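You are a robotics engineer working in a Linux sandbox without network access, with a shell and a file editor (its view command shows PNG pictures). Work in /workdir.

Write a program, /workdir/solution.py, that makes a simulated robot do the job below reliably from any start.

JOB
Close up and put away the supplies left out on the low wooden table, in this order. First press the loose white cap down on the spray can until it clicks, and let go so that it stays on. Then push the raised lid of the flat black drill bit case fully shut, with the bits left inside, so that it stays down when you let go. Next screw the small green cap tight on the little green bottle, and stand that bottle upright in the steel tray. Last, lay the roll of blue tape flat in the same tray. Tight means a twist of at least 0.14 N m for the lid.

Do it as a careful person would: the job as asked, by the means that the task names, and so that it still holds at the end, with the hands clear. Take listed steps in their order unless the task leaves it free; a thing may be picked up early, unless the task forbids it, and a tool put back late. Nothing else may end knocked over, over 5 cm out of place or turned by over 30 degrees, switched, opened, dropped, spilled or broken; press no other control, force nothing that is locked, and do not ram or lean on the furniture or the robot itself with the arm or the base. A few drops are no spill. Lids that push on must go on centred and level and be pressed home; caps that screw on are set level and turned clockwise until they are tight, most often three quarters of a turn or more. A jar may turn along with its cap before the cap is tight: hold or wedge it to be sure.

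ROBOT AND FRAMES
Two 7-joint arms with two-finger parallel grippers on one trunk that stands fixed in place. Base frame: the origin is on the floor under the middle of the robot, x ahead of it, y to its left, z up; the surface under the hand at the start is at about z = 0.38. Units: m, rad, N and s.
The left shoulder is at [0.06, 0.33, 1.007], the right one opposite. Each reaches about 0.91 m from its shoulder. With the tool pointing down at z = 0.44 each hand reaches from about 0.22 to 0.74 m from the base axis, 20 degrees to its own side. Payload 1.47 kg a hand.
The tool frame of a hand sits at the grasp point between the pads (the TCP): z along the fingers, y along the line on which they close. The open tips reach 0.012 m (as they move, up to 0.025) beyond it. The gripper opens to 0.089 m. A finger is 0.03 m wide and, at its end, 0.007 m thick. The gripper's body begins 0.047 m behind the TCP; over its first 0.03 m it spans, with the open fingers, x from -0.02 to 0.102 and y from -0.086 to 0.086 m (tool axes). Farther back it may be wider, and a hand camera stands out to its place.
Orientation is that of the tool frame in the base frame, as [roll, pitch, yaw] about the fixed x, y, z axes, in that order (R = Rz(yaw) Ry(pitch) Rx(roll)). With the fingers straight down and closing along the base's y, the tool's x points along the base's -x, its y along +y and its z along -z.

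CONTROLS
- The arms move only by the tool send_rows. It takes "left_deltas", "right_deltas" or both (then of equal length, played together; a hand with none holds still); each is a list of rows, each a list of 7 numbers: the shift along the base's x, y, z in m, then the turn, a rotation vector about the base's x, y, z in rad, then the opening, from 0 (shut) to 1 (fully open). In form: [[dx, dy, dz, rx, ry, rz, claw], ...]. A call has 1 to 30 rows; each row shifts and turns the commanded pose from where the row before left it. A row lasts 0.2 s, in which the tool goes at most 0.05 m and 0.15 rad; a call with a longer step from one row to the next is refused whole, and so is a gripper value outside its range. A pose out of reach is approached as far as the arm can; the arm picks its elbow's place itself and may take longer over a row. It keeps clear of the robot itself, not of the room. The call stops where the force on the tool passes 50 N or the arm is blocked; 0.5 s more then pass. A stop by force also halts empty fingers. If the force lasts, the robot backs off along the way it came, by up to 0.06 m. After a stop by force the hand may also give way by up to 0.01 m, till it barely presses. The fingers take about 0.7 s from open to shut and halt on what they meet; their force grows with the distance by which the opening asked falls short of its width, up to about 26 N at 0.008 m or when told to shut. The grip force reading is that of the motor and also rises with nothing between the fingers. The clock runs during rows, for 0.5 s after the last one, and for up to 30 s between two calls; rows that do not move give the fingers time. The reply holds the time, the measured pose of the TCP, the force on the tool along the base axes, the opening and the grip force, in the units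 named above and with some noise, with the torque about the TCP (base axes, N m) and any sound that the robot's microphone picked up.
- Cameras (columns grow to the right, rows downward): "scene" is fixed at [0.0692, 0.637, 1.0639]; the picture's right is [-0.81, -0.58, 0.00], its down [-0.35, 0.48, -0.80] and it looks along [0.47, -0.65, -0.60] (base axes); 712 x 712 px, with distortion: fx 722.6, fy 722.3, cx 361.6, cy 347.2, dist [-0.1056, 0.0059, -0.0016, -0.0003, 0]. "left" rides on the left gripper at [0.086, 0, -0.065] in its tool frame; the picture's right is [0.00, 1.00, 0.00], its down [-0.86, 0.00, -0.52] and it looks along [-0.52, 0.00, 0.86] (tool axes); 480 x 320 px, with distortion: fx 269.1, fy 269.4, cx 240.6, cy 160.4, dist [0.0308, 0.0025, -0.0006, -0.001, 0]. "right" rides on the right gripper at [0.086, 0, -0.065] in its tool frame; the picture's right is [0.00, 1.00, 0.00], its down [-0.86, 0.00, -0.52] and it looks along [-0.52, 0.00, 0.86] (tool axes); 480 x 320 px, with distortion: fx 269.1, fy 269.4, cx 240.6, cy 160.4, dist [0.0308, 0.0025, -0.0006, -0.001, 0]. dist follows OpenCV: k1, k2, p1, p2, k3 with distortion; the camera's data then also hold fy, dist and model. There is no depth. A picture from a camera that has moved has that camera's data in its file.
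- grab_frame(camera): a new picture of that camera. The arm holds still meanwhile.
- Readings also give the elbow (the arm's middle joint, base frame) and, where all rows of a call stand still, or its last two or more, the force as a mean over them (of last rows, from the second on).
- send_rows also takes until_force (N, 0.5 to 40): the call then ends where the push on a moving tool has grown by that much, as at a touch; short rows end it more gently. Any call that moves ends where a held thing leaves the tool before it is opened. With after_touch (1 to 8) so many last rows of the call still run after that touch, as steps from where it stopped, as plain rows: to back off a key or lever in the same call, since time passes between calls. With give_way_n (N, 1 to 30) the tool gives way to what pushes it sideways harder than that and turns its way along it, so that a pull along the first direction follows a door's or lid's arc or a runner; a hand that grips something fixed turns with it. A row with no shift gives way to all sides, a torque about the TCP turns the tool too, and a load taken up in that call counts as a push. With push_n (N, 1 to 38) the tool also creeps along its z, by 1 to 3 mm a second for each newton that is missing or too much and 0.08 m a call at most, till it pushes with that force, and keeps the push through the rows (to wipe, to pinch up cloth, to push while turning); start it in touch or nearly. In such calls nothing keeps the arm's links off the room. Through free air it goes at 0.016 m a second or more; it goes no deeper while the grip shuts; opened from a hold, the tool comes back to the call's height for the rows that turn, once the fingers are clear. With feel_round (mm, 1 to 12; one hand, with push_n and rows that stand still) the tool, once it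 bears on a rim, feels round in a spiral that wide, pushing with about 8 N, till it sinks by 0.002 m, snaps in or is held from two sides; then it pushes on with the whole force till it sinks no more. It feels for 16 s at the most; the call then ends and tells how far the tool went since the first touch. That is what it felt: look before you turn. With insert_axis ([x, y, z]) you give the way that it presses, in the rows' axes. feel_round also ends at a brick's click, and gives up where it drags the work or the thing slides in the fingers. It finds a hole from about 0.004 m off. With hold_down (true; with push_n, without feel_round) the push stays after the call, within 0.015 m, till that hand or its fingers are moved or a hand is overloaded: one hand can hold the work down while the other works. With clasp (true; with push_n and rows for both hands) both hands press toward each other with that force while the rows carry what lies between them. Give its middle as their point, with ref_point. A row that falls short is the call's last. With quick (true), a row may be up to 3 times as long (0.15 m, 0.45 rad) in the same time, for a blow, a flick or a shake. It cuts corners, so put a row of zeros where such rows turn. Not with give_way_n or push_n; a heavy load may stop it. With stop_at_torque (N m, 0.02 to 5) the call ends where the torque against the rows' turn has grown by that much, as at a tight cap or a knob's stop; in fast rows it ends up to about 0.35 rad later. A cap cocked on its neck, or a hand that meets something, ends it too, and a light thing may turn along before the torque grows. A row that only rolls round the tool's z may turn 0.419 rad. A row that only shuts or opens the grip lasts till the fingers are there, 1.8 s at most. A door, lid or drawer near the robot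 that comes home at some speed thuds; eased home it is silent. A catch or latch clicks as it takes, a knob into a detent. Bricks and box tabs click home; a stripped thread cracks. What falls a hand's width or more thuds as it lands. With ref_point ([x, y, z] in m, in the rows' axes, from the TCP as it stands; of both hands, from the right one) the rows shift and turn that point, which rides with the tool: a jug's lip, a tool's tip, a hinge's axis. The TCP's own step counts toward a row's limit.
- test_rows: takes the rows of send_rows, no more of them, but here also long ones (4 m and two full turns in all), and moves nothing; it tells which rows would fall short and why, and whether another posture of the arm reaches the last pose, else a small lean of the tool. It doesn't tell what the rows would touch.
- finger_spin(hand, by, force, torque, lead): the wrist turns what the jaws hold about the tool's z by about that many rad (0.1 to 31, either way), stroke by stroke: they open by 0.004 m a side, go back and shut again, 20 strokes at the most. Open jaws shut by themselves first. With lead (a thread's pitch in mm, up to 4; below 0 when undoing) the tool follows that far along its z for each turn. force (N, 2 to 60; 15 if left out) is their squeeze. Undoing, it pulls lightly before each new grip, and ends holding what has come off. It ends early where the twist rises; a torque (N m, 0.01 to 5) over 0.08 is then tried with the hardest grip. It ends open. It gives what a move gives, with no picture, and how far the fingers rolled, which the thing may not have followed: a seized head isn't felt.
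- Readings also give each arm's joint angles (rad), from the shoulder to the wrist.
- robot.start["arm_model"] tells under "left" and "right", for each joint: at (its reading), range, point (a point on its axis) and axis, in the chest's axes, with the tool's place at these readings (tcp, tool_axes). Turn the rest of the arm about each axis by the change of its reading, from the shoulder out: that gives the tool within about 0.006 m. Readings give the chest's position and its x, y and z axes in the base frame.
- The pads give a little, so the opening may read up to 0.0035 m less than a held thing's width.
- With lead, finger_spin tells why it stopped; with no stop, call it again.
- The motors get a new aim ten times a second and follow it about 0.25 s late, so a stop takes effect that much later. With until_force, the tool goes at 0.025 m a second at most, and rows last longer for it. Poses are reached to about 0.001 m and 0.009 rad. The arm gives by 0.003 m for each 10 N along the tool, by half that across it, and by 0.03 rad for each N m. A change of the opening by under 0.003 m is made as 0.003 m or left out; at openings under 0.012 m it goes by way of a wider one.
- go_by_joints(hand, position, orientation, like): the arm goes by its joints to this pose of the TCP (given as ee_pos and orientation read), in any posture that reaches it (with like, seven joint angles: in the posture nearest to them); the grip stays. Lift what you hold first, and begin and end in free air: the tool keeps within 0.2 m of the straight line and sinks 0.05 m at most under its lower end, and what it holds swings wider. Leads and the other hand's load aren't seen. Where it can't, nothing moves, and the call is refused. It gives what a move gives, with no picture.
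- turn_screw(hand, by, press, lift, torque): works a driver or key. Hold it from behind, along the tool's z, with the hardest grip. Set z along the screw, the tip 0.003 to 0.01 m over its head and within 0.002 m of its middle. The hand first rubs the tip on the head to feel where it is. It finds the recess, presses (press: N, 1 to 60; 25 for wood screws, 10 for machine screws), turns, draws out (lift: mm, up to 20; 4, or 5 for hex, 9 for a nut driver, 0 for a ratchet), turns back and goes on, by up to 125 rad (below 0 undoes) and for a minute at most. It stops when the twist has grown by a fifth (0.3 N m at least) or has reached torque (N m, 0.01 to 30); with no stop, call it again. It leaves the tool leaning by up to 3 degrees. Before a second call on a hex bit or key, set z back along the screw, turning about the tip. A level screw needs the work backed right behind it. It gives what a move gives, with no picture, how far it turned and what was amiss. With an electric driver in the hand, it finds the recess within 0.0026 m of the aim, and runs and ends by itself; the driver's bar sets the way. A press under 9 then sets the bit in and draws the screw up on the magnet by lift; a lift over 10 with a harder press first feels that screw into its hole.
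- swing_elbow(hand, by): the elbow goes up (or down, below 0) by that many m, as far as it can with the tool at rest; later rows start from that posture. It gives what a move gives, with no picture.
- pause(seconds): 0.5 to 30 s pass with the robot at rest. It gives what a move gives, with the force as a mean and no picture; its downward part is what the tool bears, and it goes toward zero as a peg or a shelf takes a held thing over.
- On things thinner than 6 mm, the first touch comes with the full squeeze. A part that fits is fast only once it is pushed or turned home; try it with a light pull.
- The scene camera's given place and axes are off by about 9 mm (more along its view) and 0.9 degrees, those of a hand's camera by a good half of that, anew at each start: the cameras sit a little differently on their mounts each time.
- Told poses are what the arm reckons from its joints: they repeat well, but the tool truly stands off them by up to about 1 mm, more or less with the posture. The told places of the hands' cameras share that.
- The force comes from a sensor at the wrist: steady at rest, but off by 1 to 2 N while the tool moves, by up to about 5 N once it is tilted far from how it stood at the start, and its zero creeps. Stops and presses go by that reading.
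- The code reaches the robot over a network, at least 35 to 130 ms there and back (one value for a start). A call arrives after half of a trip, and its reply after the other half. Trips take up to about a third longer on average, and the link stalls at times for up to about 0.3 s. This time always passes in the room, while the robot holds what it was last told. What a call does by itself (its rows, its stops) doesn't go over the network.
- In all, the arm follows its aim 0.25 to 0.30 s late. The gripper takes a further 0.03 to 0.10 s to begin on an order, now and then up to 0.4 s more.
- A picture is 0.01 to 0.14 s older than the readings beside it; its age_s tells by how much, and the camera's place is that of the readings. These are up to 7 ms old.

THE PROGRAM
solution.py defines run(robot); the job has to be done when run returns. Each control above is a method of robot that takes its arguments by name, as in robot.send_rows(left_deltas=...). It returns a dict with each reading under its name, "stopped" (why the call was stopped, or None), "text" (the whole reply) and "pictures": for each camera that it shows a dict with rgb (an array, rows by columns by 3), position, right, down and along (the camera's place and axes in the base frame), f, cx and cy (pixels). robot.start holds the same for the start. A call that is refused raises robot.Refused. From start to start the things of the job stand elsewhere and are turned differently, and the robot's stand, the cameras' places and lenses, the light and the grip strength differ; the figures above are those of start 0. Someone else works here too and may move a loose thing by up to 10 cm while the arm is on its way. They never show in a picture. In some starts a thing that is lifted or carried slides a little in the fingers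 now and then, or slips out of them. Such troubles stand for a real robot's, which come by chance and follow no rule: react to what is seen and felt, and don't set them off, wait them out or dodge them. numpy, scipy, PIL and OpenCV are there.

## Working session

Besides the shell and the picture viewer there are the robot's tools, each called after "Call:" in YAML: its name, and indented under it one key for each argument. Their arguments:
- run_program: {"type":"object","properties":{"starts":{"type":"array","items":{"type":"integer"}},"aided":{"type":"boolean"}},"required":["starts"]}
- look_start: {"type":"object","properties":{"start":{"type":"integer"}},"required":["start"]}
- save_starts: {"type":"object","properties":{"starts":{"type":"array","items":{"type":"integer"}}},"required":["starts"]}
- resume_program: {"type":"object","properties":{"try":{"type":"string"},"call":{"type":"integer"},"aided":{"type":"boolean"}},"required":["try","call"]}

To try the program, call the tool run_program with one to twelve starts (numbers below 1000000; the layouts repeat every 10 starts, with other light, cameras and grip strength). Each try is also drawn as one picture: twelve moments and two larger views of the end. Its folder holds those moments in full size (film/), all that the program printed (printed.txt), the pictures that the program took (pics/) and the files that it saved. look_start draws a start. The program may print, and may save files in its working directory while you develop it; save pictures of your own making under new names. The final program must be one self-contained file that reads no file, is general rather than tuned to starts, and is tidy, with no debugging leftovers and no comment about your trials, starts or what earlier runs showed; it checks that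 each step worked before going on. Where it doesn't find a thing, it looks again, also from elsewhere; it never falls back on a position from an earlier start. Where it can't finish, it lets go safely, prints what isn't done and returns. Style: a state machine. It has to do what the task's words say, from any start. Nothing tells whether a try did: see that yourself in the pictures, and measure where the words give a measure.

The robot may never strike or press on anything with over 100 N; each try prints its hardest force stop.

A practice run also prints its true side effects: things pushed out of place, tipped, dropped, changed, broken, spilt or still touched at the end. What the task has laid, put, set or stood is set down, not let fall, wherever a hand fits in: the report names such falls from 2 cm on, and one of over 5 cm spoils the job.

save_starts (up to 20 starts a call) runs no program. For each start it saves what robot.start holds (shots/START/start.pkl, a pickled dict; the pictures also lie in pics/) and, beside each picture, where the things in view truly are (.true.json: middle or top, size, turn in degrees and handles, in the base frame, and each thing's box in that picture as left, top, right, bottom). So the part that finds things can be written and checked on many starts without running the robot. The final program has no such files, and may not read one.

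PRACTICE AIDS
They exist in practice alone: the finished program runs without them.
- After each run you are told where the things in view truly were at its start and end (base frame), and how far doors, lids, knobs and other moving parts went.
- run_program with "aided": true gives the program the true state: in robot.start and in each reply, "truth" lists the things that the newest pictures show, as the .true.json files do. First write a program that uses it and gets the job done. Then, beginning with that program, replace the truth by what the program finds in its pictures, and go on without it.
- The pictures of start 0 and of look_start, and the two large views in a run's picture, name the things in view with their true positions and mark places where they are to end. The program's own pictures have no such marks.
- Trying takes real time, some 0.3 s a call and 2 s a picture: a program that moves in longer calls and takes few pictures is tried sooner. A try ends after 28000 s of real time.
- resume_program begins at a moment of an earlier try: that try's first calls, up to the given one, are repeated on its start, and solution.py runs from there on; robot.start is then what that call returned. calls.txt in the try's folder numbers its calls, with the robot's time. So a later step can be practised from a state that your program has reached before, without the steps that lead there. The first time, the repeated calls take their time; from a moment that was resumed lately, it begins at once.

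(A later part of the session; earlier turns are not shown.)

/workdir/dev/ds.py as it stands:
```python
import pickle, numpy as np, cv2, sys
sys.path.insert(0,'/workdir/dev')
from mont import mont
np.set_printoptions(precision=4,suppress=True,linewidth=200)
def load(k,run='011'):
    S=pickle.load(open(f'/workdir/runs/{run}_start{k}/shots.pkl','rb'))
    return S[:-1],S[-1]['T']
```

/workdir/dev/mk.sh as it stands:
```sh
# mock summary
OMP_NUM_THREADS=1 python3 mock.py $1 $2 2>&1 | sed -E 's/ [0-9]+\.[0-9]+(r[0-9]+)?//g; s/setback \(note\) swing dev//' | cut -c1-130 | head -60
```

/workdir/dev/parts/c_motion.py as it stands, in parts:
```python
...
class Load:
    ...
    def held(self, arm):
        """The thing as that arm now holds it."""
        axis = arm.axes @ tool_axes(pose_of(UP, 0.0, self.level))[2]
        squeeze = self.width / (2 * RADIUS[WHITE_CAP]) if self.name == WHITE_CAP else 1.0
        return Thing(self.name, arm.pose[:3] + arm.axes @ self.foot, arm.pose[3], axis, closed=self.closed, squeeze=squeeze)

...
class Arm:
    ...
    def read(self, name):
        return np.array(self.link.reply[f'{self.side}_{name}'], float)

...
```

```bash
cd /workdir/dev && cat mock.py parts/b_truth.py
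```

```text
"""kinematic mock for planner tests"""
import numpy as np, pickle, sys, io, contextlib, copy, time, importlib.util, os
from scipy.spatial.transform import Rotation as Rot
sys.path.insert(0,'/workdir/dev')
src=''.join(open('/workdir/dev/parts/'+f).read() for f in('a_head.py','b_truth.py','c_motion.py','d_job.py','z_dev.py')).replace("pickle.dump(self.shots, open('shots.pkl', 'wb'))","pass")
open('/tmp/mocksol.py','w').write(src) if __name__=='__main__' else None
sys.path.insert(0,'/tmp'); import mocksol as S
from ds import load
A=-0.579; n=np.array([np.cos(A),np.sin(A)]); t=np.array([-n[1],n[0]])
LAY=[load(k) for k in range(10)]
LAY=[(T,{s['cam']:s['pose'] for s in Sh if s['tag']=='start'}) for Sh,T in LAY]
SIZE={'spray can':(.033,.179),'wcap':(.033,.051),'empty oil bottle':(.022,.128),'gcap':(.014,.016),'insulating tape':(.031,.019)}
class Refused(Exception): pass
def layout(seed):
    rng=np.random.default_rng(seed); T,poses=copy.deepcopy(LAY[seed%10])
    if seed<10: return T,poses
    piv=np.array(T['drill bit case lid']['pivot'][:2]); wall=0.614+(piv-[0.538,0.06])@n
    def put(nm,s,d): T[nm]['centre'][:2]=list(n*(wall-d)+t*(piv@t+s))
    def ok():
        r=S.Room(); sg=S.Sight.__new__(S.Sight); sg.room=r; sg.T={}; sg.first=False; sg.note(list(T.values())); sg.survey([])
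        for nm in (S.CAN,S.WHITE_CAP,S.BOTTLE,S.GREEN_CAP,S.TAPE):
            p=r.things[nm].at
            if r.free_radius(p[None],[nm])[0]<S.RADIUS[nm]+0.015: return False
            if not(0.055<wall-p[:2]@n<0.40 and (p[:2]-piv)@t<0.23): return False
        tr=r.things[S.TRAY]; pts=tr.at+S.grid([-.08,-.04,0,.04,.08],[-.055,0,.055],[0])@S.turned(tr.yaw).T
        return r.free_radius(pts,[S.TRAY]).min()>-0.012 and min(b.distance(pts+[0,0,.01]).min() for b in S.blocks_of(r.things[S.CASE]))>0.01 and 0.1<wall-tr.at[:2]@n<0.40
    T0=copy.deepcopy(T)
    while True:
        T.update(copy.deepcopy(T0))
        if seed%20<10:
            put('spray can',rng.uniform(-.43,-.03),rng.uniform(.06,.21)); put('empty oil bottle',rng.uniform(.03,.23),rng.uniform(.06,.17))
            put('insulating tape',rng.uniform(-.08,.06),rng.uniform(.29,.39)); put('parts tray',rng.uniform(-.23,-.1),rng.uniform(.19,.39)); T['parts tray']['yaw']=rng.uniform(-180,180)
        else:
            nm=rng.choice(list(SIZE)+['parts tray']); a=rng.uniform(0,6.28); T[nm]['centre'][:2]=list(np.array(T[nm]['centre'][:2])+rng.uniform(.04,.1)*np.array([np.cos(a),np.sin(a)]))
        with contextlib.redirect_stdout(io.StringIO()):
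            if ok(): return T,poses
class Mock:
    Refused=Refused
    def __init__(s,seed):
        s.T,poses=layout(seed); s.cmd={h:[np.array(poses[h][0]),poses[h][1]] for h in('left','right')}; s.open={h:.0888 for h in s.cmd}; s.held={h:None for h in s.cmd}; s.t=0; s.calls=0
        s.model=pickle.load(open(f'/workdir/shots/{seed%10}/start.pkl','rb'))['arm_model']; s.chain={h:S.Chain(h,s.model[h],[0,0,1.007]) for h in s.cmd}; s.q={h:s.chain[h].rest.copy() for h in s.cmd}; s.cmd={h:[s.chain[h].tcp,np.diag([-1,1,-1.])] for h in s.cmd}
        s.thread=0; s.twist=0; s.F={h:0 for h in s.cmd}; s.pen={h:0 for h in s.cmd}; s.snapped=False
        s.start=s.reply(); s.start['truth']=s.truth(); s.start['pictures']={}; s.start['arm_model']=s.model; s.start['chest position']=[0,0,1.007]
    def truth(s): return copy.deepcopy(list(s.T.values()))
    def reply(s,text='',stopped=None):
        r=dict(text=text,stopped=stopped,time=round(s.t,1))
        for h,(p,R) in s.cmd.items():
            r.update({h+'_ee_pos':(p+[0,0,s.pen[h]]).round(4).tolist(),h+'_orientation':Rot.from_matrix(R).as_euler('xyz').round(3).tolist(),h+'_contact_force':[0,0,s.pen[h]*1700],h+'_torque':[0,0,s.twist],h+'_opening':s.open[h],h+'_joint angles':s.q[h].round(3).tolist()})
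        return r
    def grab_frame(s,camera): return dict(pictures={camera:None},truth=s.truth())
    def go_by_joints(s,hand,position,orientation,like):
        c=s.chain[hand]; dev=max(np.linalg.norm(c.forward(q)[0]-position) for q in np.linspace(s.q[hand],like,9))
        if dev>0.06: print('  setback (note) swing dev %.3f'%dev)
        s.q[hand]=np.array(like); s.cmd[hand]=[np.array(position),Rot.from_euler('xyz',orientation).as_matrix()]; s.t+=2; return s.reply()
    def test_rows(s,**k): return dict(text='ok')
    def foot(s,nm): return np.array([*s.T[nm]['centre'][:2],s.T[nm]['foot_top_z'][0]])
    def setfoot(s,nm,f):
        H=SIZE[nm][1]; s.T[nm]['centre']=[f[0],f[1],f[2]+H/2]; s.T[nm]['foot_top_z']=[f[2],f[2]+H]
    def support(s,nm,f):
        if nm=='wcap' and S.apart(f,s.foot('spray can'))<.01: return .527
        if nm=='gcap' and S.apart(f,s.foot('empty oil bottle'))<.01: return .498
        return .384 if S.apart(f,s.T['parts tray']['centre'])<.06 else .38
    def send_rows(s,until_force=None,stop_at_torque=None,push_n=None,feel_round=None,**k):
        (key,rows),=k.items(); h=key[:-7]; s.calls+=1; s.t+=.5; text=''
        for r in rows:
            assert np.linalg.norm(r[:3])<=.05 and np.linalg.norm(r[3:6])<=.15 and 0<=r[6]<=1,r
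            s.t+=.2; p,R=s.cmd[h]; p=p+r[:3]; R=Rot.from_rotvec(r[3:6]).as_matrix()@R; s.cmd[h]=[p,R]; w=r[6]*.0888
            c=s.chain[h]
            for fr in (.25,.33,.5,1,1):
                x,Q,P,A=c.forward(s.q[h]); e=np.append(p-x,.3*Rot.from_matrix(R@Q.T).as_rotvec())*fr; J=np.hstack([np.cross(A,x-P),.3*A])
                s.q[h]=s.q[h]+J@np.linalg.solve(J.T@J+1e-4*np.eye(6),e)
            if c.margins(s.q[h]).min()<0: print('  LIMIT setback',h,s.q[h]); s.q[h]=np.clip(s.q[h],*c.limits)
            if s.held[h] and w>s.open[h]: s.held[h]=None; s.twist=0
            if not s.held[h]:
                s.open[h]=w
                if w==0:
                    for nm,(rad,H) in SIZE.items():
                        f=s.foot(nm); tip=p+.018*R[:,2]
                        if S.apart(tip,f)<.012 and f[2]<tip[2]<f[2]+H:
                            s.held[h]=(nm,(f-p)@R); s.open[h]=.022 if nm=='empty oil bottle' and tip[2]-f[2]>.1 else 2*rad
                            if nm=='empty oil bottle' and tip[2]-f[2]>.1 and s.thread>0: s.open[h]=.028
                            if nm=='empty oil bottle' or nm=='gcap' and s.thread>0 and s.held['right']: 
                                if s.thread>0 and h=='left' and s.held['right']: continue
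                            if nm=='gcap' and s.thread>0 and not s.held['right']: s.held[h]=('empty oil bottle',(s.foot('empty oil bottle')-p)@R)
                    if s.held['right'] and h=='left' and S.apart(p,s.foot('gcap'))<.005 and s.foot('gcap')[2]>.49: s.held[h]=('gcap',(s.foot('gcap')-p)@R); s.open[h]=.028
            pen=0
            if s.held[h]:
                nm,off=s.held[h]; f=p+R@off; z=s.support(nm,f); pen=max(0,z-f[2]); f[2]+=pen
                if nm=='gcap' and z>.49 and f[2]<.5 and r[5]<-.02:
                    s.thread-=r[5]; s.twist=max(0,(s.thread-4.1)*.4); pen=0
                    if stop_at_torque and s.twist>stop_at_torque: return s.reply('stopped','torque')
                if nm=='empty oil bottle' and s.thread>0: s.setfoot('gcap',f+[0,0,.116])
                s.setfoot(nm,f)
                if nm=='wcap' and z>.5 and pen>.007 and not s.snapped: s.snapped=True; text='heard: snap'
            elif w==0 and S.apart(p,s.T['drill bit case']['centre'])<.065:
                low=p[2]+.0243*R[2,2]-.015*abs(R[2,0]); pen=max(0,.4055-low)
                if pen: s.T['drill bit case lid']['now']=0
            s.pen[h]=pen
            if pen and until_force: s.cmd[h][0]=p+[0,0,pen]; s.pen[h]=0; return s.reply('stopped',"row's line")
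        return s.reply(text)
def one(seed):
    o=io.StringIO(); t0=time.process_time()
    with contextlib.redirect_stdout(o):
        m=Mock(seed)
        try: S.run(m)
        except BaseException:
            import traceback; print(traceback.format_exc())
    txt=o.getvalue(); open(f'/tmp/mock{seed}.txt','w').write(txt)
    L=txt.split('\n'); costs=[l.split('cost')[1].split()[0]+('r'+l.split()[-1] if 'rank' in l else '') for l in L if ' cost ' in l]
    return f"{seed} {'DONE' if 'job is done' in txt else 'FAIL'} t={m.t:.0f} calls={m.calls} cpu={time.process_time()-t0:.0f} {' '.join(costs)} "+' | '.join(l.strip() for l in L if 'setback' in l)[:200]+(txt[-500:] if 'Traceback' in txt else '')
if __name__=='__main__':
    from multiprocessing import Pool
    with Pool(2) as p:
        for r in p.imap(one,range(int(sys.argv[1]),int(sys.argv[2]))): print(r,flush=True)


import pickle
class Sight:
    """truth stand-in"""
    NAMES = {'spray can': CAN, 'empty oil bottle': BOTTLE, 'insulating tape': TAPE, 'parts tray': TRAY, 'drill bit case': CASE}
    def __init__(self, robot, room):
        self.robot, self.room, self.T, self.shots = robot, room, {}, []
        for c, p in robot.start['pictures'].items(): self.shots.append(dict(cam=c, pic=p, truth=robot.start['truth'], tag='start', pose=None if c=='scene' else (np.array(robot.start[c+'_ee_pos']), Rotation.from_euler('xyz', robot.start[c+'_orientation']).as_matrix()), opening=robot.start.get(c+'_opening')))
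        self.note(robot.start['truth']); self.first = True
    def note(self, truth):
        seen = {}
        for t in truth:
            n = t['name']
            n = (WHITE_CAP if t['size'][0] > 0.05 else GREEN_CAP) if n == 'lid' else self.NAMES.get(n, n)
            if n in RADIUS and n in self.T and (apart(t['centre'], self.T[n]['centre']) > 0.004 or abs(t['tilt'] - self.T[n]['tilt']) > 1): print('    truth', n, t['centre'], 'tilt', t['tilt'])
            self.T[n] = seen[n] = t
        return seen
    def look(self, arm, resting=False):
        r = self.robot.grab_frame(camera=arm.side)
        self.shots.append(dict(cam=arm.side, pic=r['pictures'][arm.side], truth=r['truth'], pose=(arm.pose[:3], arm.axes), opening=float(arm.read('opening')), load=arm.load and arm.load.name, tag=''))
        pickle.dump(self.shots, open('shots.pkl', 'wb'))
        view = self.note(r['truth'])
        if arm.load: self.inspect_load(arm, view)
        return view
    def confirm(self, name, view, within=0.006):
        was = self.room.things[name]
        return self.find(name, [view]) and apart(was.at, self.room.things[name].at) < 0.006
    def find(self, name, views, anywhere=False):
        if not any(name in v for v in views): print('    unseen', name); return False
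        self.put(name); return True
    def put(self, name):
        t = self.T[name]; th = Thing(name, np.array([*t['centre'][:2], max(t['foot_top_z'][0], TABLE)]))
        if name == TRAY:
            th.yaw = np.radians(t['yaw']); self.room.bolts = [np.array([-0.04, 0.041, 0]), np.array([0.009, 0.041, 0])]
        if name == CASE:
            th.yaw = np.radians(t['yaw'] + 90); th.lid = np.radians(self.T['drill bit case lid']['now']); th.closed = th.lid < 0.03
        for a, b in ((CAN, WHITE_CAP), (BOTTLE, GREEN_CAP)):
            on = apart(self.T[a]['centre'], self.T[b]['centre']) < 0.012 and abs(self.T[b]['foot_top_z'][0] - self.T[a]['foot_top_z'][0] - CAP_SEAT[a]) < 0.006
            if name == a: th.closed = on
            if name == b and on: self.room.things.pop(name, None); return
        if t.get('tilt', 0) > 8: print('    FALLEN', name, t); raise SystemExit
        self.room.things[name] = th
    def survey(self, views):
        for n in (CAN, WHITE_CAP, CASE, BOTTLE, GREEN_CAP, TAPE, TRAY): self.put(n)
        if self.first:
            self.first = False
            self.room.footprints = [t.at for t in self.room.things.values()]
    def find_wall(self, views):
        if self.first:
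            A = -0.579; self.room.wall = (A, 0.614 + (np.array(self.T['drill bit case lid']['pivot'][:2]) - [0.538, 0.06]) @ heading(A)[:2] - 0.01)
    def inspect_load(self, arm, view):
        t = view.get(arm.load.name)
        if t:
            foot = (np.array(t['centre']) - UP * t['size'][2] / 2 - arm.pose[:3]) @ arm.axes
            print('    in hand', arm.load.name, 'change', foot - arm.load.foot, 'tilt', t['tilt'])
            if np.abs(foot - arm.load.foot).max() > 0.0015: arm.load.foot = foot
```

```bash
cd /workdir/dev && cat parts/b_vision.py parts/z_dev.py
```

```text
# ---------------------------------------------------------------- sight

# What a fit has to score where the thing was last seen; elsewhere it needs STRANGE more.
LEAST_SCORE = {TRAY: 0.42, CAN: 0.27, BOTTLE: 0.36, CASE: 0.44, TAPE: 0.48, GREEN_CAP: 0.42, WHITE_CAP: 0.3}
STRANGE = 0.07
BODY_OF = {WHITE_CAP: CAN, GREEN_CAP: BOTTLE}
LID_ANGLES = (0.0, 0.25, 0.6, 1.0, 1.4, 1.75, 2.05)
SLIDING = np.diag([0.01, 0.01, 0, 0, 0, 0.1])[[0, 1, 5]]


def states_of(thing):
    """The thing open and closed, as far as it can be either."""
    if thing.name == CASE:
        return [replace(thing, lid=lid, closed=lid == 0) for lid in LID_ANGLES]
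    return [replace(thing, closed=closed) for closed in ((False, True) if thing.name in CAP_SEAT else (False,))]


def held_as_seen(view, pivot, resting):
    """The load of a view as it truly lies, or None.

    While it rests on the table its height is known. Once it is lifted it slides up or down
    between the pads far more easily than forth or back, and only the bottle is long enough to swing.
    """
    held, matcher = view.load, Matcher([view], [], held=True)
    ahead, across, _ = turned(held.yaw).T
    long = held.name == BOTTLE
    spread = [0.002, 0.002, 0.0] if resting else [0.0015 if long else 0.0002, 0.0005, 0.004]
    freedom = np.vstack([np.pad(np.diag(spread) @ [ahead, across, UP], ((0, 0), (0, 3))),
                         0.02 * (long and not resting) * np.append(np.cross(across, held.at - pivot), across)])
    slides = grid(np.arange(-0.008, 0.0081, 0.002), [0.0] if resting else np.arange(-0.02, 0.0141, 0.002)) @ [ahead, UP]

    def doubt(slide):
        return (10 if long or resting else 30) * np.abs(slide @ ahead) + 2 * np.abs(slide @ UP)

    likely = np.argsort(doubt(slides) - matcher.scores(held, slides, COARSE, 80))[:5]
    fits = [matcher.refined(replace(held, at=held.at + slide), freedom) for slide in [0.0, *slides[likely]]]
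    best = max(fits, key=lambda fit: matcher.score(fit) - doubt(fit.at - held.at))
    best.score = matcher.score(best)  #DEV
    return best if matcher.score(best) > 0.2 else None


class Sight:
    """Takes pictures with the hands' cameras and keeps what the room knows up to date."""

    def __init__(self, robot, room):
        self.robot, self.room, self.things = robot, room, room.things
        self.mounts = {side: np.zeros(6) for side in SHOULDER}

    def look(self, arm, resting=False):
        """A new view from this hand. If it holds something, that is measured again too."""
        reply = self.robot.grab_frame(camera=arm.side)
        fingers = finger_corners(arm.pose[:3], arm.axes, arm.read('opening'))
        view = View(reply['pictures'][arm.side], self.mounts[arm.side], fingers, arm.load and arm.load.held(arm))
        record(self, arm, reply)  #DEV
        if arm.load:
            self.inspect_load(arm, view, resting)
        return view

    def find_wall(self, views):
        self.room.wall = self.room.wall or wall_line(views)
        if not self.room.wall:
            raise Setback('the back edge of the table is not to be seen')

    def places(self, middle, reach, step):
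        """Points of the table top round a middle."""
        offsets = np.arange(-(reach // step), reach // step + 1) * step
        places = grid(middle[0] + offsets, middle[1] + offsets, [TABLE])
        depth = self.room.wall[1] - places @ heading(self.room.wall[0])
        return places[(apart(places, middle) < reach) & (depth > 0) & (depth < TABLE_DEPTH + 0.02) & (places[:, 0] > 0.18)]

    def locate(self, name, views, middle, reach, was=None):
        """The best fit of a thing within reach of a place, and by how much it scores over the least.

        With `was`, the thing is taken to be turned much like that.
        """
        matcher = Matcher(views, [thing for thing in self.things.values() if thing.name not in (name, TRAY)])
        distance = min(view.eye[2] for view in views) - TABLE - HEIGHT.get(name, 0) / 2
        step = (0.017 if name in (CASE, TRAY) else 0.014) * max(distance, 0.08)
        yaws = {TRAY: np.arange(20) * np.pi / 20, CASE: np.arange(24) * np.pi / 12}.get(name, [0.0])
        if was and len(yaws) > 1:
            yaws = was.yaw + np.array([-0.1, 0.0, 0.1])
        states = states_of(Thing(name, np.zeros(3)))[::5 if name == CASE else 1]
        places = self.places(middle, reach, step)
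        if name != TRAY and TRAY in self.things:
            places = places[self.room.free_radius(places, [name, TRAY]) > 0]
            places[:, 2] += TRAY_FLOOR[2] * self.room.over_tray(places)
        guesses = matcher.guesses([replace(state, yaw=yaw) for state in states for yaw in yaws], places, step, 3 if was else 6)
        guesses += [was] if was else []
        if not guesses:
            return None, -1.0
        freedom = SLIDING[:3 if len(yaws) > 1 else 2]
        best = max((matcher.refined(guess, freedom) for guess in guesses), key=matcher.score)
        fits = [matcher.refined(state, freedom) for state in states_of(best)]
        best = max(fits, key=matcher.evidence)
        report(self, views, best, [matcher.score(best)] + [matcher.evidence(fit) / (abs(matcher.evidence(best)) + 1) for fit in fits if len(fits) > 1], reach)  #DEV
        return best, matcher.score(best) - LEAST_SCORE[name] - (0.0 if was else STRANGE)

    def note(self, thing):
        """Keeps where a thing is. The tray, alike either way round, keeps the nearer turn; a cap lying about is not on."""
        if thing.name == TRAY and TRAY in self.things:
            thing.yaw = self.things[TRAY].yaw + wrap(2 * (thing.yaw - self.things[TRAY].yaw)) / 2
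        self.things[thing.name] = thing
        for cap, body in BODY_OF.items():
            if cap in self.things and body in self.things:
                self.things[body].closed = False

    def confirm(self, name, view, within=0.006):
        """Whether a thing is still where it was, give or take a little; its place is made more exact."""
        was = self.things[name]
        thing, margin = self.locate(name, [view], was.at, within + 0.002, was)
        if margin < 0 or apart(thing.at, was.at) > within:
            return False
        self.note(replace(was, at=thing.at, yaw=thing.yaw))
        return True

    def find(self, name, views, anywhere=False):
        """Looks for a thing where it was and then all round there. Returns whether it was found."""
        was = self.things[name]
        fits = [self.locate(name, views, was.at, 0.012, was)]
        if anywhere or fits[0][1] < STRANGE:
            fits.append(self.locate(name, views, was.at, 0.15))
        thing, margin = max(fits, key=lambda fit: fit[1])
        if margin > 0:
            self.note(thing)
        return margin > 0

    def survey(self, views):
        """Finds everything on the table anew. A cap that is nowhere else has to be seen on its can or bottle."""
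        first = not self.room.footprints
        if first:
            calibrate(views, self.room.wall)
            self.room.wall = wall_line(views) or self.room.wall
        for name in set(self.things) - {TRAY}:
            del self.things[name]
        missing = []
        for name in LEAST_SCORE:
            body = self.things.get(BODY_OF.get(name))
            thing, margin = self.locate(name, views, (0.45, 0.0), 0.65)
            if margin > (0.15 if body and body.closed else 0.0):
                self.note(thing)
            elif not (body and body.closed):
                missing.append(name)
        if missing:
            raise Setback(f'the {missing[0]} is not to be seen')
        if first:
            self.room.footprints = [thing.at for thing in self.things.values()]
            self.room.bolts = self.bolts(views)

    def bolts(self, views):
        """Places along a long wall of the tray, in its own frame, where small parts break up the straight edges."""
        tray, along = self.things[TRAY], np.arange(-0.058, 0.0581, 0.002)
        local = np.array([[grid(along, [side * y], [0.012]) for y in (0.042, 0.024)] for side in (-1, 1)])
        rough, seen = 0.0, 1e-6
        for view in views:
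            pixels = view.project(tray.at + local @ turned(tray.yaw).T)
            grey, clear = sample(view.tints, pixels)[..., 0], sample(view.clear, pixels).min(-1, keepdims=True)
            rough, seen = rough + clear * np.tanh(np.abs(np.gradient(grey, axis=-1)) / 0.1), seen + clear
        excess = cv2.blur(-np.diff(rough / seen, axis=1)[:, 0], (7, 1))
        side = np.clip(excess, 0, None).sum(1).argmax()
        print('    bolts', np.clip(excess, 0, None).sum(1), excess.max(1))  #DEV
        return list(local[side, 0, ::5][excess[side, ::5] > max(0.35 * excess.max(), 0.1)] * [1, 1, 0])

    def inspect_load(self, arm, view, resting):
        """Measures how the load lies in the hand."""
        held = held_as_seen(view, arm.pose[:3], resting)
        report_load(self, arm, view, held)  #DEV
        if held:
            arm.load.foot = (held.at - arm.pose[:3]) @ arm.axes
            if abs((held.axis - view.load.axis) @ heading(held.yaw)) > 0.035:
                arm.load.level = arm.pose[4] + np.arcsin(held.axis @ heading(held.yaw))
            view.load = held


STD=('time','left_ee','left_ori','left_con','left_tor','left_ope','left_fin','left_joint ','left_elb','right_ee','right_ori','right_con','right_tor','right_ope','right_fin','right_joint ','right_elb','chest','left joints','right joints')
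np.set_printoptions(precision=4, suppress=True, linewidth=200)
def trace(link, control, a):
    l = link.reply; h = a.get('hand') or ('left' if 'left_deltas' in a else 'right')
    extra = [x[:150] for x in l['text'].split('\n') if not x.startswith(STD + ('stops so', 'left_mean', 'right_mean'))]
    R = Rotation.from_euler('xyz', l[h+'_orientation']).as_matrix()
    print('   ', h[0], l['time'], l[h+'_ee_pos'], 'yaw %.2f tilt %.2f' % (np.arctan2(-R[0,1], R[1,1]), np.arccos(-R[2,2])), 'F', l[h+'_contact_force'], 'Tz', l[h+'_torque'][2], 'o', l[h+'_opening'], 'q', np.round(l[h+'_joint angles'], 1).tolist(), *extra)
ONLY_SURVEY = False
import pickle
SHOTS, TRUE = [], {}
TNAMES = {'spray can': CAN, 'empty oil bottle': BOTTLE, 'insulating tape': TAPE, 'parts tray': TRAY}
def record(sight, arm, r):
    SHOTS.append(dict(cam=arm.side, pic=r['pictures'][arm.side], truth=r.get('truth'), pose=(arm.pose[:3], arm.axes), opening=float(arm.read('opening')), load=arm.load and arm.load.name, held=arm.load and vars(arm.load.held(arm)), tag='', mount=sight.mounts[arm.side].copy(), known={n: dict(vars(t)) for n, t in sight.things.items()}))
    pickle.dump(SHOTS[-1], open('shots.seq', 'ab'))
    print('    look', len(SHOTS) - 1)
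    for t in r.get('truth') or []:
        n = (WHITE_CAP if max(t['size']) > 0.04 else GREEN_CAP) if t['name'] == 'lid' else TNAMES.get(t['name'], t['name'])
        if n in RADIUS and n in TRUE and (apart(t['centre'], TRUE[n]['centre']) > 0.004 and not (arm.load and arm.load.name == n) or abs(t['tilt'] - TRUE[n]['tilt']) > 1): print('    truth', n, t['centre'], 'tilt', t['tilt'])
        TRUE[n] = t
def report(sight, views, best, scores, reach):
    t = TRUE.get(best.name)
    print('    SEE', best.name, 'reach', reach, best.at, 'yaw %.2f' % best.yaw * (best.name in (CASE, TRAY)), 'closed' * best.closed, np.round(scores, 2), '' if t is None else 'err %s' % np.round(1000 * (best.at - t['centre'])[:2], 1))
def report_load(sight, arm, view, seen):
    held = view.load; t = TRUE.get(held.name); R = turned(arm.pose[3])
    print('    HELD', held.name, *(['unseen'] if not seen else ['%.2f' % seen.score, np.round(1000 * (seen.at - held.at) @ R, 1), 'lean %.2f' % (seen.axis @ R[:, 0])]), '' if t is None else 'true %s tilt %s' % (np.round(1000 * (t['centre'] - held.at - UP * t['size'][2] / 2) @ R, 1), t['tilt']))
```

```bash
cd /workdir/dev && grep -l "cannot be gripped" /tmp/mock*.txt | head; f=$(grep -l "bottle cannot be gripped" /tmp/mock*.txt | head -1); grep -n -B45 -m1 "bottle cannot be gripped" $f | cut -c1-200
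```

```text
/tmp/mock0.txt
/tmp/mock10.txt
/tmp/mock12.txt
/tmp/mock13.txt
/tmp/mock15.txt
/tmp/mock17.txt
/tmp/mock18.txt
/tmp/mock19.txt
/tmp/mock2.txt
/tmp/mock20.txt
227-    r 214.1 [0.4576, -0.1148, 0.5194] yaw -0.45 tilt 0.15 F [0, 0, 0] Tz 0 o 0.028 q [0.7, 1.1, -0.2, 2.1, -0.2, -0.1, -1.9] stopped
228-    r 214.8 [0.4576, -0.1148, 0.5194] yaw -0.45 tilt 0.15 F [0, 0, 0] Tz 0 o 0.04599999999999999 q [0.7, 1.1, -0.2, 2.1, -0.2, -0.1, -1.9] 
229-    r 215.7 [0.4576, -0.1148, 0.5894] yaw -0.45 tilt 0.15 F [0, 0, 0] Tz 0 o 0.04599999999999999 q [0.7, 0.8, -0.2, 2.2, -0.2, 0.0, -1.9] 
230-      grasp left 0.0 cost 11.88 yaws -0.0 1.2 (np.float64(0.01), array([ 1. ,  1. , -0. ,  2.2, -0.3, -0.1, -0.7]))
231-      grasp left 0.15 cost 12.02 yaws 3.6 2.25 (np.float64(0.17), array([ 0.8,  1. ,  0.1,  2.1, -0.4,  0.2,  0.4]))
232-      grasp left 0.3 cost 12.30 yaws 4.05 2.25 (np.float64(0.33), array([ 0.7,  1.1,  0.2,  2. , -0.5,  0.5,  0.4]))
233-      grasp left 0.45 cost 12.62 yaws -0.75 2.25 (np.float64(0.1), array([ 0.5,  1.2,  0.4,  1.8, -0.6,  0.8,  0.5]))
234-      grasp left 0.6 cost 12.98 yaws 4.2 3.3 (np.float64(0.33), array([0.3, 1.2, 0.4, 1.9, 0.1, 0.5, 0.7]))
235-      grasp right 0.0 cost 11.48 yaws -0.45 -0.9 (np.float64(0.0), array([ 1. ,  1. ,  0. ,  2.2,  0.2, -0.1, -1.4]))
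236-      grasp right 0.15 cost 11.70 yaws -0.45 -1.95 (np.float64(0.0), array([ 1.3,  1. , -0.2,  2.1,  0.6,  0.2, -0.6]))
237-      grasp right 0.3 cost 11.90 yaws -0.45 -1.95 (np.float64(0.0), array([ 1.4,  1.1, -0.3,  2. ,  0.6,  0.5, -0.6]))
238-      grasp right 0.45 cost 12.20 yaws -0.45 -1.95 (np.float64(0.0), array([ 1.5,  1.2, -0.4,  1.8,  0.6,  0.8, -0.5]))
239-      grasp right 0.6 cost 12.50 yaws -0.45 -1.95 (np.float64(0.0), array([ 1.6,  1.3, -0.5,  1.6,  0.6,  1.1, -0.5]))
240-    try bottle right cost 11.48 [ 0.46   -0.116   0.5185 -0.45    0.    ]
241-    r 216.6 [0.46, -0.116, 0.5885] yaw -0.45 tilt 0.00 F [0, 0, 0] Tz 0 o 0.0888 q [0.4, 0.8, 0.0, 2.2, -0.2, 0.1, -2.1] 
242-    r 218.7 [0.46, -0.116, 0.5535] yaw -0.45 tilt 0.00 F [0, 0, 0] Tz 0 o 0.04599999999999999 q [0.4, 1.0, 0.0, 2.1, -0.2, 0.1, -2.1] 
243-    r 220.8 [0.46, -0.116, 0.5185] yaw -0.45 tilt 0.00 F [0, 0, 0] Tz 0 o 0.04599999999999999 q [0.4, 1.1, 0.0, 2.0, -0.2, 0.1, -2.0] 
244-    r 221.5 [0.46, -0.116, 0.5185] yaw -0.45 tilt 0.00 F [0, 0, np.float64(9.43689570931383e-14)] Tz 0 o 0.028 q [0.4, 1.1, 0.0, 2.0, -0.2, 0.1, -2.0] 
245-    in hand bottle change [ 0.     -0.0001  0.    ] tilt 0
246-    r 222.4 [0.46, -0.116, 0.5435] yaw -0.45 tilt 0.00 F [0, 0, 0] Tz 0 o 0.028 q [0.4, 1.0, 0.0, 2.1, -0.2, 0.1, -2.1] 
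247-    in hand bottle change [ 0.     -0.0001  0.025 ] tilt 0
248-    r 224.1 [0.46, -0.116, 0.5185] yaw -0.45 tilt 0.00 F [0, 0, 0] Tz 0 o 0.028 q [0.4, 1.1, 0.0, 2.0, -0.2, 0.1, -2.0] stopped
249-    r 224.8 [0.46, -0.116, 0.5185] yaw -0.45 tilt 0.00 F [0, 0, 0] Tz 0 o 0.04599999999999999 q [0.4, 1.1, 0.0, 2.0, -0.2, 0.1, -2.0] 
250-    r 225.7 [0.46, -0.116, 0.5885] yaw -0.45 tilt 0.00 F [0, 0, 0] Tz 0 o 0.04599999999999999 q [0.4, 0.8, 0.0, 2.2, -0.2, 0.1, -2.1] 
251-      grasp left 0.0 cost 11.88 yaws -0.0 1.2 (np.float64(0.01), array([ 1. ,  1. , -0. ,  2.2, -0.3, -0.1, -0.7]))
252-      grasp left 0.15 cost 12.02 yaws 3.6 2.25 (np.float64(0.17), array([ 0.8,  1. ,  0.1,  2.1, -0.4,  0.2,  0.4]))
253-      grasp left 0.3 cost 12.30 yaws 4.05 2.25 (np.float64(0.33), array([ 0.7,  1.1,  0.2,  2. , -0.5,  0.5,  0.4]))
254-      grasp left 0.45 cost 12.62 yaws -0.75 2.25 (np.float64(0.1), array([ 0.5,  1.2,  0.4,  1.8, -0.6,  0.8,  0.5]))
255-      grasp left 0.6 cost 12.98 yaws 4.2 3.3 (np.float64(0.33), array([0.3, 1.2, 0.4, 1.9, 0.1, 0.5, 0.7]))
256-      grasp right 0.0 cost 11.48 yaws -0.45 -0.9 None
257-      grasp right 0.15 cost 11.70 yaws -0.45 -1.95 (np.float64(0.0), array([ 1.3,  1. , -0.1,  2.1,  0.6,  0.2, -0.6]))
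258-      grasp right 0.3 cost 11.90 yaws -0.45 -1.95 (np.float64(0.0), array([ 1.4,  1.1, -0.3,  2. ,  0.6,  0.5, -0.6]))
259-      grasp right 0.45 cost 12.20 yaws -0.45 -1.95 (np.float64(0.0), array([ 1.5,  1.2, -0.4,  1.8,  0.6,  0.8, -0.5]))
260-      grasp right 0.6 cost 12.50 yaws -0.45 -1.95 (np.float64(0.0), array([ 1.6,  1.3, -0.5,  1.6,  0.6,  1.1, -0.5]))
261-    try bottle right cost 11.70 [ 0.4576 -0.1148  0.5194 -0.45    0.15  ]
262-    r 226.6 [0.4576, -0.1148, 0.5894] yaw -0.45 tilt 0.15 F [0, 0, 0] Tz 0 o 0.0888 q [0.7, 0.8, -0.2, 2.2, -0.2, 0.0, -1.9] 
263-    r 228.7 [0.4576, -0.1148, 0.5544] yaw -0.45 tilt 0.15 F [0, 0, 0] Tz 0 o 0.04599999999999999 q [0.7, 1.0, -0.2, 2.2, -0.2, -0.0, -1.9] 
264-    r 230.8 [0.4576, -0.1148, 0.5194] yaw -0.45 tilt 0.15 F [0, 0, 0] Tz 0 o 0.04599999999999999 q [0.7, 1.1, -0.2, 2.1, -0.2, -0.1, -1.9] 
265-    r 231.5 [0.4576, -0.1148, 0.5194] yaw -0.45 tilt 0.15 F [0, 0, np.float64(1.887379141862766e-13)] Tz 0 o 0.028 q [0.7, 1.1, -0.2, 2.1, -0.2, -0.1, -1.9] 
266-    in hand bottle change [ 0.     -0.0001  0.    ] tilt 0
267-    r 232.4 [0.4576, -0.1148, 0.5444] yaw -0.45 tilt 0.15 F [0, 0, 0] Tz 0 o 0.028 q [0.7, 1.0, -0.2, 2.1, -0.2, -0.1, -1.9] 
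268-    in hand bottle change [ 0.0037 -0.0001  0.0247] tilt 0
269-    r 234.1 [0.4576, -0.1148, 0.5194] yaw -0.45 tilt 0.15 F [0, 0, 0] Tz 0 o 0.028 q [0.7, 1.1, -0.2, 2.1, -0.2, -0.1, -1.9] stopped
270-    r 234.8 [0.4576, -0.1148, 0.5194] yaw -0.45 tilt 0.15 F [0, 0, 0] Tz 0 o 0.04599999999999999 q [0.7, 1.1, -0.2, 2.1, -0.2, -0.1, -1.9] 
271-    r 235.7 [0.4576, -0.1148, 0.5894] yaw -0.45 tilt 0.15 F [0, 0, 0] Tz 0 o 0.04599999999999999 q [0.7, 0.8, -0.2, 2.2, -0.2, 0.0, -1.9] 
272:  setback: the bottle cannot be gripped
```

```bash
cd /workdir/dev && python3 - <<'E'
s=open('mock.py').read()
s=s.replace("if nm=='gcap' and s.thread>0 and not s.held['right']: s.held[h]","if nm=='gcap' and s.thread>0 and (h=='right' or not s.held['right']): s.held[h]")
open('mock.py','w').write(s)
E
time sh mk.sh 0 30
```

```text
0 DONE t=288 calls=171 cpu=12 
1 DONE t=289 calls=169 cpu=12 
2 DONE t=285 calls=171 cpu=9 
3 DONE t=301 calls=171 cpu=15 
4 DONE t=300 calls=179 cpu=11 
5 DONE t=281 calls=159 cpu=10 
6 DONE t=282 calls=171 cpu=11 
7 DONE t=284 calls=170 cpu=14 
8 DONE t=276 calls=162 cpu=10 
9 DONE t=383 calls=215 cpu=14 setback: no clear way to the bottle
10 DONE t=340 calls=195 cpu=25 setback: no clear way to the spray can
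11 DONE t=292 calls=173 cpu=11 
12 DONE t=284 calls=171 cpu=10 
13 DONE t=294 calls=170 cpu=10 
14 DONE t=277 calls=171 cpu=10 
15 DONE t=283 calls=163 cpu=10 
16 DONE t=282 calls=171 cpu=11 
17 DONE t=285 calls=171 cpu=13 
18 DONE t=274 calls=162 cpu=16 
19 DONE t=383 calls=215 cpu=13 setback: no clear way to the bottle
20 DONE t=280 calls=165 cpu=10 
21 DONE t=294 calls=172 cpu=11 
22 DONE t=276 calls=170 cpu=9 
23 DONE t=286 calls=170 cpu=12 
24 DONE t=276 calls=172 cpu=11 
25 DONE t=323 calls=187 cpu=28 setback: no clear way to the spray can
26 DONE t=274 calls=168 cpu=9 
27 DONE t=280 calls=169 cpu=11 
28 DONE t=278 calls=163 cpu=13 
29 DONE t=292 calls=168 cpu=10 
real	3m9.423s
user	6m9.744s
sys	0m2.311s
```

```bash
cd /workdir/dev && grep -n -B45 -m1 "no clear way to the bottle" /tmp/mock9.txt | cut -c1-190; grep -n -A25 -m1 "no clear way to the bottle" /tmp/mock9.txt | cut -c1-190 | grep -v '^[0-9]*-    [lr] '
```

```text
103-    l 98.8 [0.4373, -0.101, 0.5496] yaw 0.00 tilt 0.15 F [0, 0, 0] Tz 0 o 0.022 q [0.8, 1.1, 0.1, 1.6, -0.6, 0.3, -1.8] 
104-    truth bottle [np.float64(0.4399899771644507), np.float64(-0.10100002586841583), np.float64(0.47412484980399267)] tilt 0
105-    in hand bottle change [ 0.      0.0001 -0.    ] tilt 0
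106-    l 100.7 [0.4373, -0.101, 0.5195] yaw 0.00 tilt 0.15 F [0, 0, 0] Tz 0 o 0.022 q [0.8, 1.2, 0.1, 1.6, -0.6, 0.3, -1.8] stopped
107-    lowered True height 0.0
108-    l 101.4 [0.4373, -0.101, 0.5195] yaw 0.00 tilt 0.15 F [0, 0, 0] Tz 0 o 0.034 q [0.8, 1.2, 0.1, 1.6, -0.6, 0.3, -1.8] 
109-    l 102.3 [0.4373, -0.101, 0.5895] yaw 0.00 tilt 0.15 F [0, 0, 0] Tz 0 o 0.034 q [0.7, 1.0, 0.1, 1.7, -0.6, 0.4, -1.8] 
110-    l 103.0 [0.4373, -0.101, 0.5895] yaw 0.00 tilt 0.15 F [0, 0, 0] Tz 0 o 0.0888 q [0.7, 1.0, 0.1, 1.7, -0.6, 0.4, -1.8] 
111-hold bottle
112-    l 103.9 [0.4373, -0.101, 0.6399] yaw 0.00 tilt 0.15 F [0, 0, 0] Tz 0 o 0.0888 q [0.7, 0.9, 0.1, 1.8, -0.6, 0.4, -1.8] 
113-    l 106.6 [0.39, 0.3, 0.7799] yaw 0.46 tilt 0.00 F [0, 0, 0] Tz 0 o 0.0888 q [-0.1, -0.1, 0.2, 2.7, 0.0, 0.4, -2.6] 
114-    r 107.7 [0.42, -0.2255, 0.76] yaw -0.27 tilt 0.20 F [0, 0, 0] Tz 0 o 0.0888 q [-0.5, 0.3, 0.8, 2.4, -0.2, 0.7, -2.5] 
115-    take up [-0.542  0.3    0.758  2.436 -0.183  0.673 -2.51 ] [-0.2729  0.2461  0.5     2.4392 -0.0375  0.6627 -2.6179]
116-    r 109.7 [0.42, -0.2255, 0.76] yaw -0.27 tilt 0.20 F [0, 0, 0] Tz 0 o 0.0888 q [-0.3, 0.2, 0.5, 2.4, -0.0, 0.7, -2.6] 
117-    hold [ 0.44   -0.101   0.38    0.2424  0.96  ] cost 2.07 gap 0.045 rank 1
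118-    hold [ 0.44   -0.101   0.38    0.1674  0.87  ] cost 2.17 gap 0.056 rank 2
119-    hold [ 0.44   -0.101   0.38    0.0924  0.87  ] cost 2.52 gap 0.057 rank 3
120-    hold [ 0.44   -0.101   0.38    0.1674  0.96  ] cost 2.58 gap 0.055 rank 4
121-    r 111.8 [0.4013, -0.1106, 0.67] yaw -0.36 tilt 0.61 F [0, 0, 0] Tz 0 o 0.0888 q [1.0, 0.5, -0.2, 2.4, -1.7, 0.4, -0.3] 
122-    r 112.5 [0.4013, -0.1106, 0.6449] yaw -0.36 tilt 0.61 F [0, 0, 0] Tz 0 o 0.0888 q [1.0, 0.6, -0.2, 2.3, -1.8, 0.4, -0.2] 
123-    r 114.2 [0.4013, -0.1106, 0.5949] yaw 0.24 tilt 0.71 F [0, 0, 0] Tz 0 o 0.0888 q [0.9, 0.8, -0.1, 2.4, -2.7, 0.7, 0.1] 
124-    r 115.1 [0.4013, -0.1106, 0.5349] yaw 0.24 tilt 0.81 F [0, 0, 0] Tz 0 o 0.0888 q [0.9, 1.0, -0.1, 2.3, -2.7, 0.9, 0.2] 
125-    r 119.8 [0.4304, -0.1034, 0.4549] yaw 0.24 tilt 0.96 F [0, 0, 0] Tz 0 o 0.0888 q [0.9, 1.4, -0.1, 2.0, -2.6, 1.1, 0.2] 
126-    r 120.5 [0.4304, -0.1034, 0.4549] yaw 0.24 tilt 0.96 F [0, 0, 0] Tz 0 o 0.044 q [0.9, 1.4, -0.1, 2.0, -2.6, 1.1, 0.2] 
127-    l 125.8 [0.51, 0.1123, 0.6599] yaw -3.12 tilt 0.00 F [0, 0, 0] Tz 0 o 0.0888 q [0.6, 0.7, -0.2, 2.1, 0.3, 0.4, 0.3] 
128-    l 126.7 [0.52, 0.0966, 0.6499] yaw -2.90 tilt 0.00 F [0, 0, 0] Tz 0 o 0.0888 q [0.7, 0.8, -0.2, 2.0, 0.3, 0.4, 0.5] 
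129-    take up [ 0.678  0.77  -0.189  1.991  0.332  0.411  0.478] [ 0.0367  0.8242  0.4055  1.963  -0.6645  0.489   1.1678]
130-    l 128.7 [0.52, 0.0966, 0.65] yaw -2.90 tilt 0.00 F [0, 0, 0] Tz 0 o 0.0888 q [0.0, 0.8, 0.4, 2.0, -0.7, 0.5, 1.2] 
131-    l 129.4 [0.52, 0.0967, 0.65] yaw -2.90 tilt 0.00 F [0, 0, 0] Tz 0 o 0.0888 q [0.0, 0.8, 0.4, 2.0, -0.7, 0.5, 1.2] 
132-    take up [ 0.036  0.824  0.406  1.963 -0.664  0.488  1.168] [-0.4608  1.2041  1.      1.8929 -1.345   0.9375  1.4915]
133-    l 131.4 [0.52, 0.0966, 0.65] yaw -2.90 tilt 0.00 F [0, 0, 0] Tz 0 o 0.0888 q [-0.5, 1.2, 1.0, 1.9, -1.3, 0.9, 1.5] 
134-    l 132.1 [0.52, 0.0967, 0.65] yaw -2.90 tilt 0.00 F [0, 0, 0] Tz 0 o 0.0888 q [-0.5, 1.2, 1.0, 1.9, -1.3, 0.9, 1.5] 
135-fetch green cap
136-      grasp left 0.0 cost 0.26 yaws 3.45 3.78 (np.float64(0.68), array([ 0.1,  1.6,  0.9,  1.4, -1.5,  0.9,  1.4]))
137-    try green cap left cost 0.73 [0.57   0.25   0.4085 3.45   0.    ]
138-    l 133.6 [0.57, 0.25, 0.64] yaw -2.83 tilt 0.00 F [0, 0, 0] Tz 0 o 0.0888 q [-0.7, 1.2, 0.9, 1.9, -1.3, 0.9, 1.2] 
139-    l 135.1 [0.57, 0.25, 0.4785] yaw -2.83 tilt 0.00 F [0, 0, 0] Tz 0 o 0.0888 q [-0.6, 1.5, 0.7, 1.6, -1.5, 0.7, 1.3] 
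140-    l 137.0 [0.57, 0.25, 0.4435] yaw -2.83 tilt 0.00 F [0, 0, 0] Tz 0 o 0.052000000000000005 q [-0.5, 1.6, 0.7, 1.4, -1.5, 0.7, 1.2] 
141-    l 139.1 [0.57, 0.25, 0.4085] yaw -2.83 tilt 0.00 F [0, 0, 0] Tz 0 o 0.052000000000000005 q [-0.5, 1.7, 0.7, 1.3, -1.5, 0.7, 1.2] 
142-    l 139.8 [0.57, 0.25, 0.4085] yaw -2.83 tilt 0.00 F [0, 0, 0] Tz 0 o 0.028 q [-0.5, 1.7, 0.7, 1.3, -1.5, 0.7, 1.2] 
143-    in hand green cap change [ 0. -0. -0.] tilt 0
144-    l 140.7 [0.57, 0.25, 0.4335] yaw -2.83 tilt 0.00 F [0, 0, 0] Tz 0 o 0.028 q [-0.5, 1.7, 0.7, 1.4, -1.5, 0.7, 1.2] 
145-    in hand green cap change [ 0. -0. -0.] tilt 0
146-seat green cap
147-    try bottle left cost 0.00 [ 0.44   -0.101   0.5265  2.984   0.    ]
148:  setback: no clear way to the bottle
148:  setback: no clear way to the bottle
149-recover
151-    take up [-0.469  1.216  1.012  1.892 -1.357  0.95   1.494] [-0.1502  0.9101  0.606   1.9343 -0.9195  0.6012  1.319 ]
154-    take up [-0.151  0.91   0.606  1.935 -0.92   0.601  1.319] [ 0.2481  0.7711  0.2     1.9899 -0.3519  0.4135  0.9593]
165-    try place for the green cap left cost 0.16 [0.54   0.219  0.4085 0.45   0.    ]
167-    truth green cap [np.float64(0.5399943940458185), np.float64(0.21908094289239918), np.float64(0.4179999949948547)] tilt 0
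168-    in hand green cap change [-0.      0.0001  0.    ] tilt 0
170-    lowered True height 0.0
```

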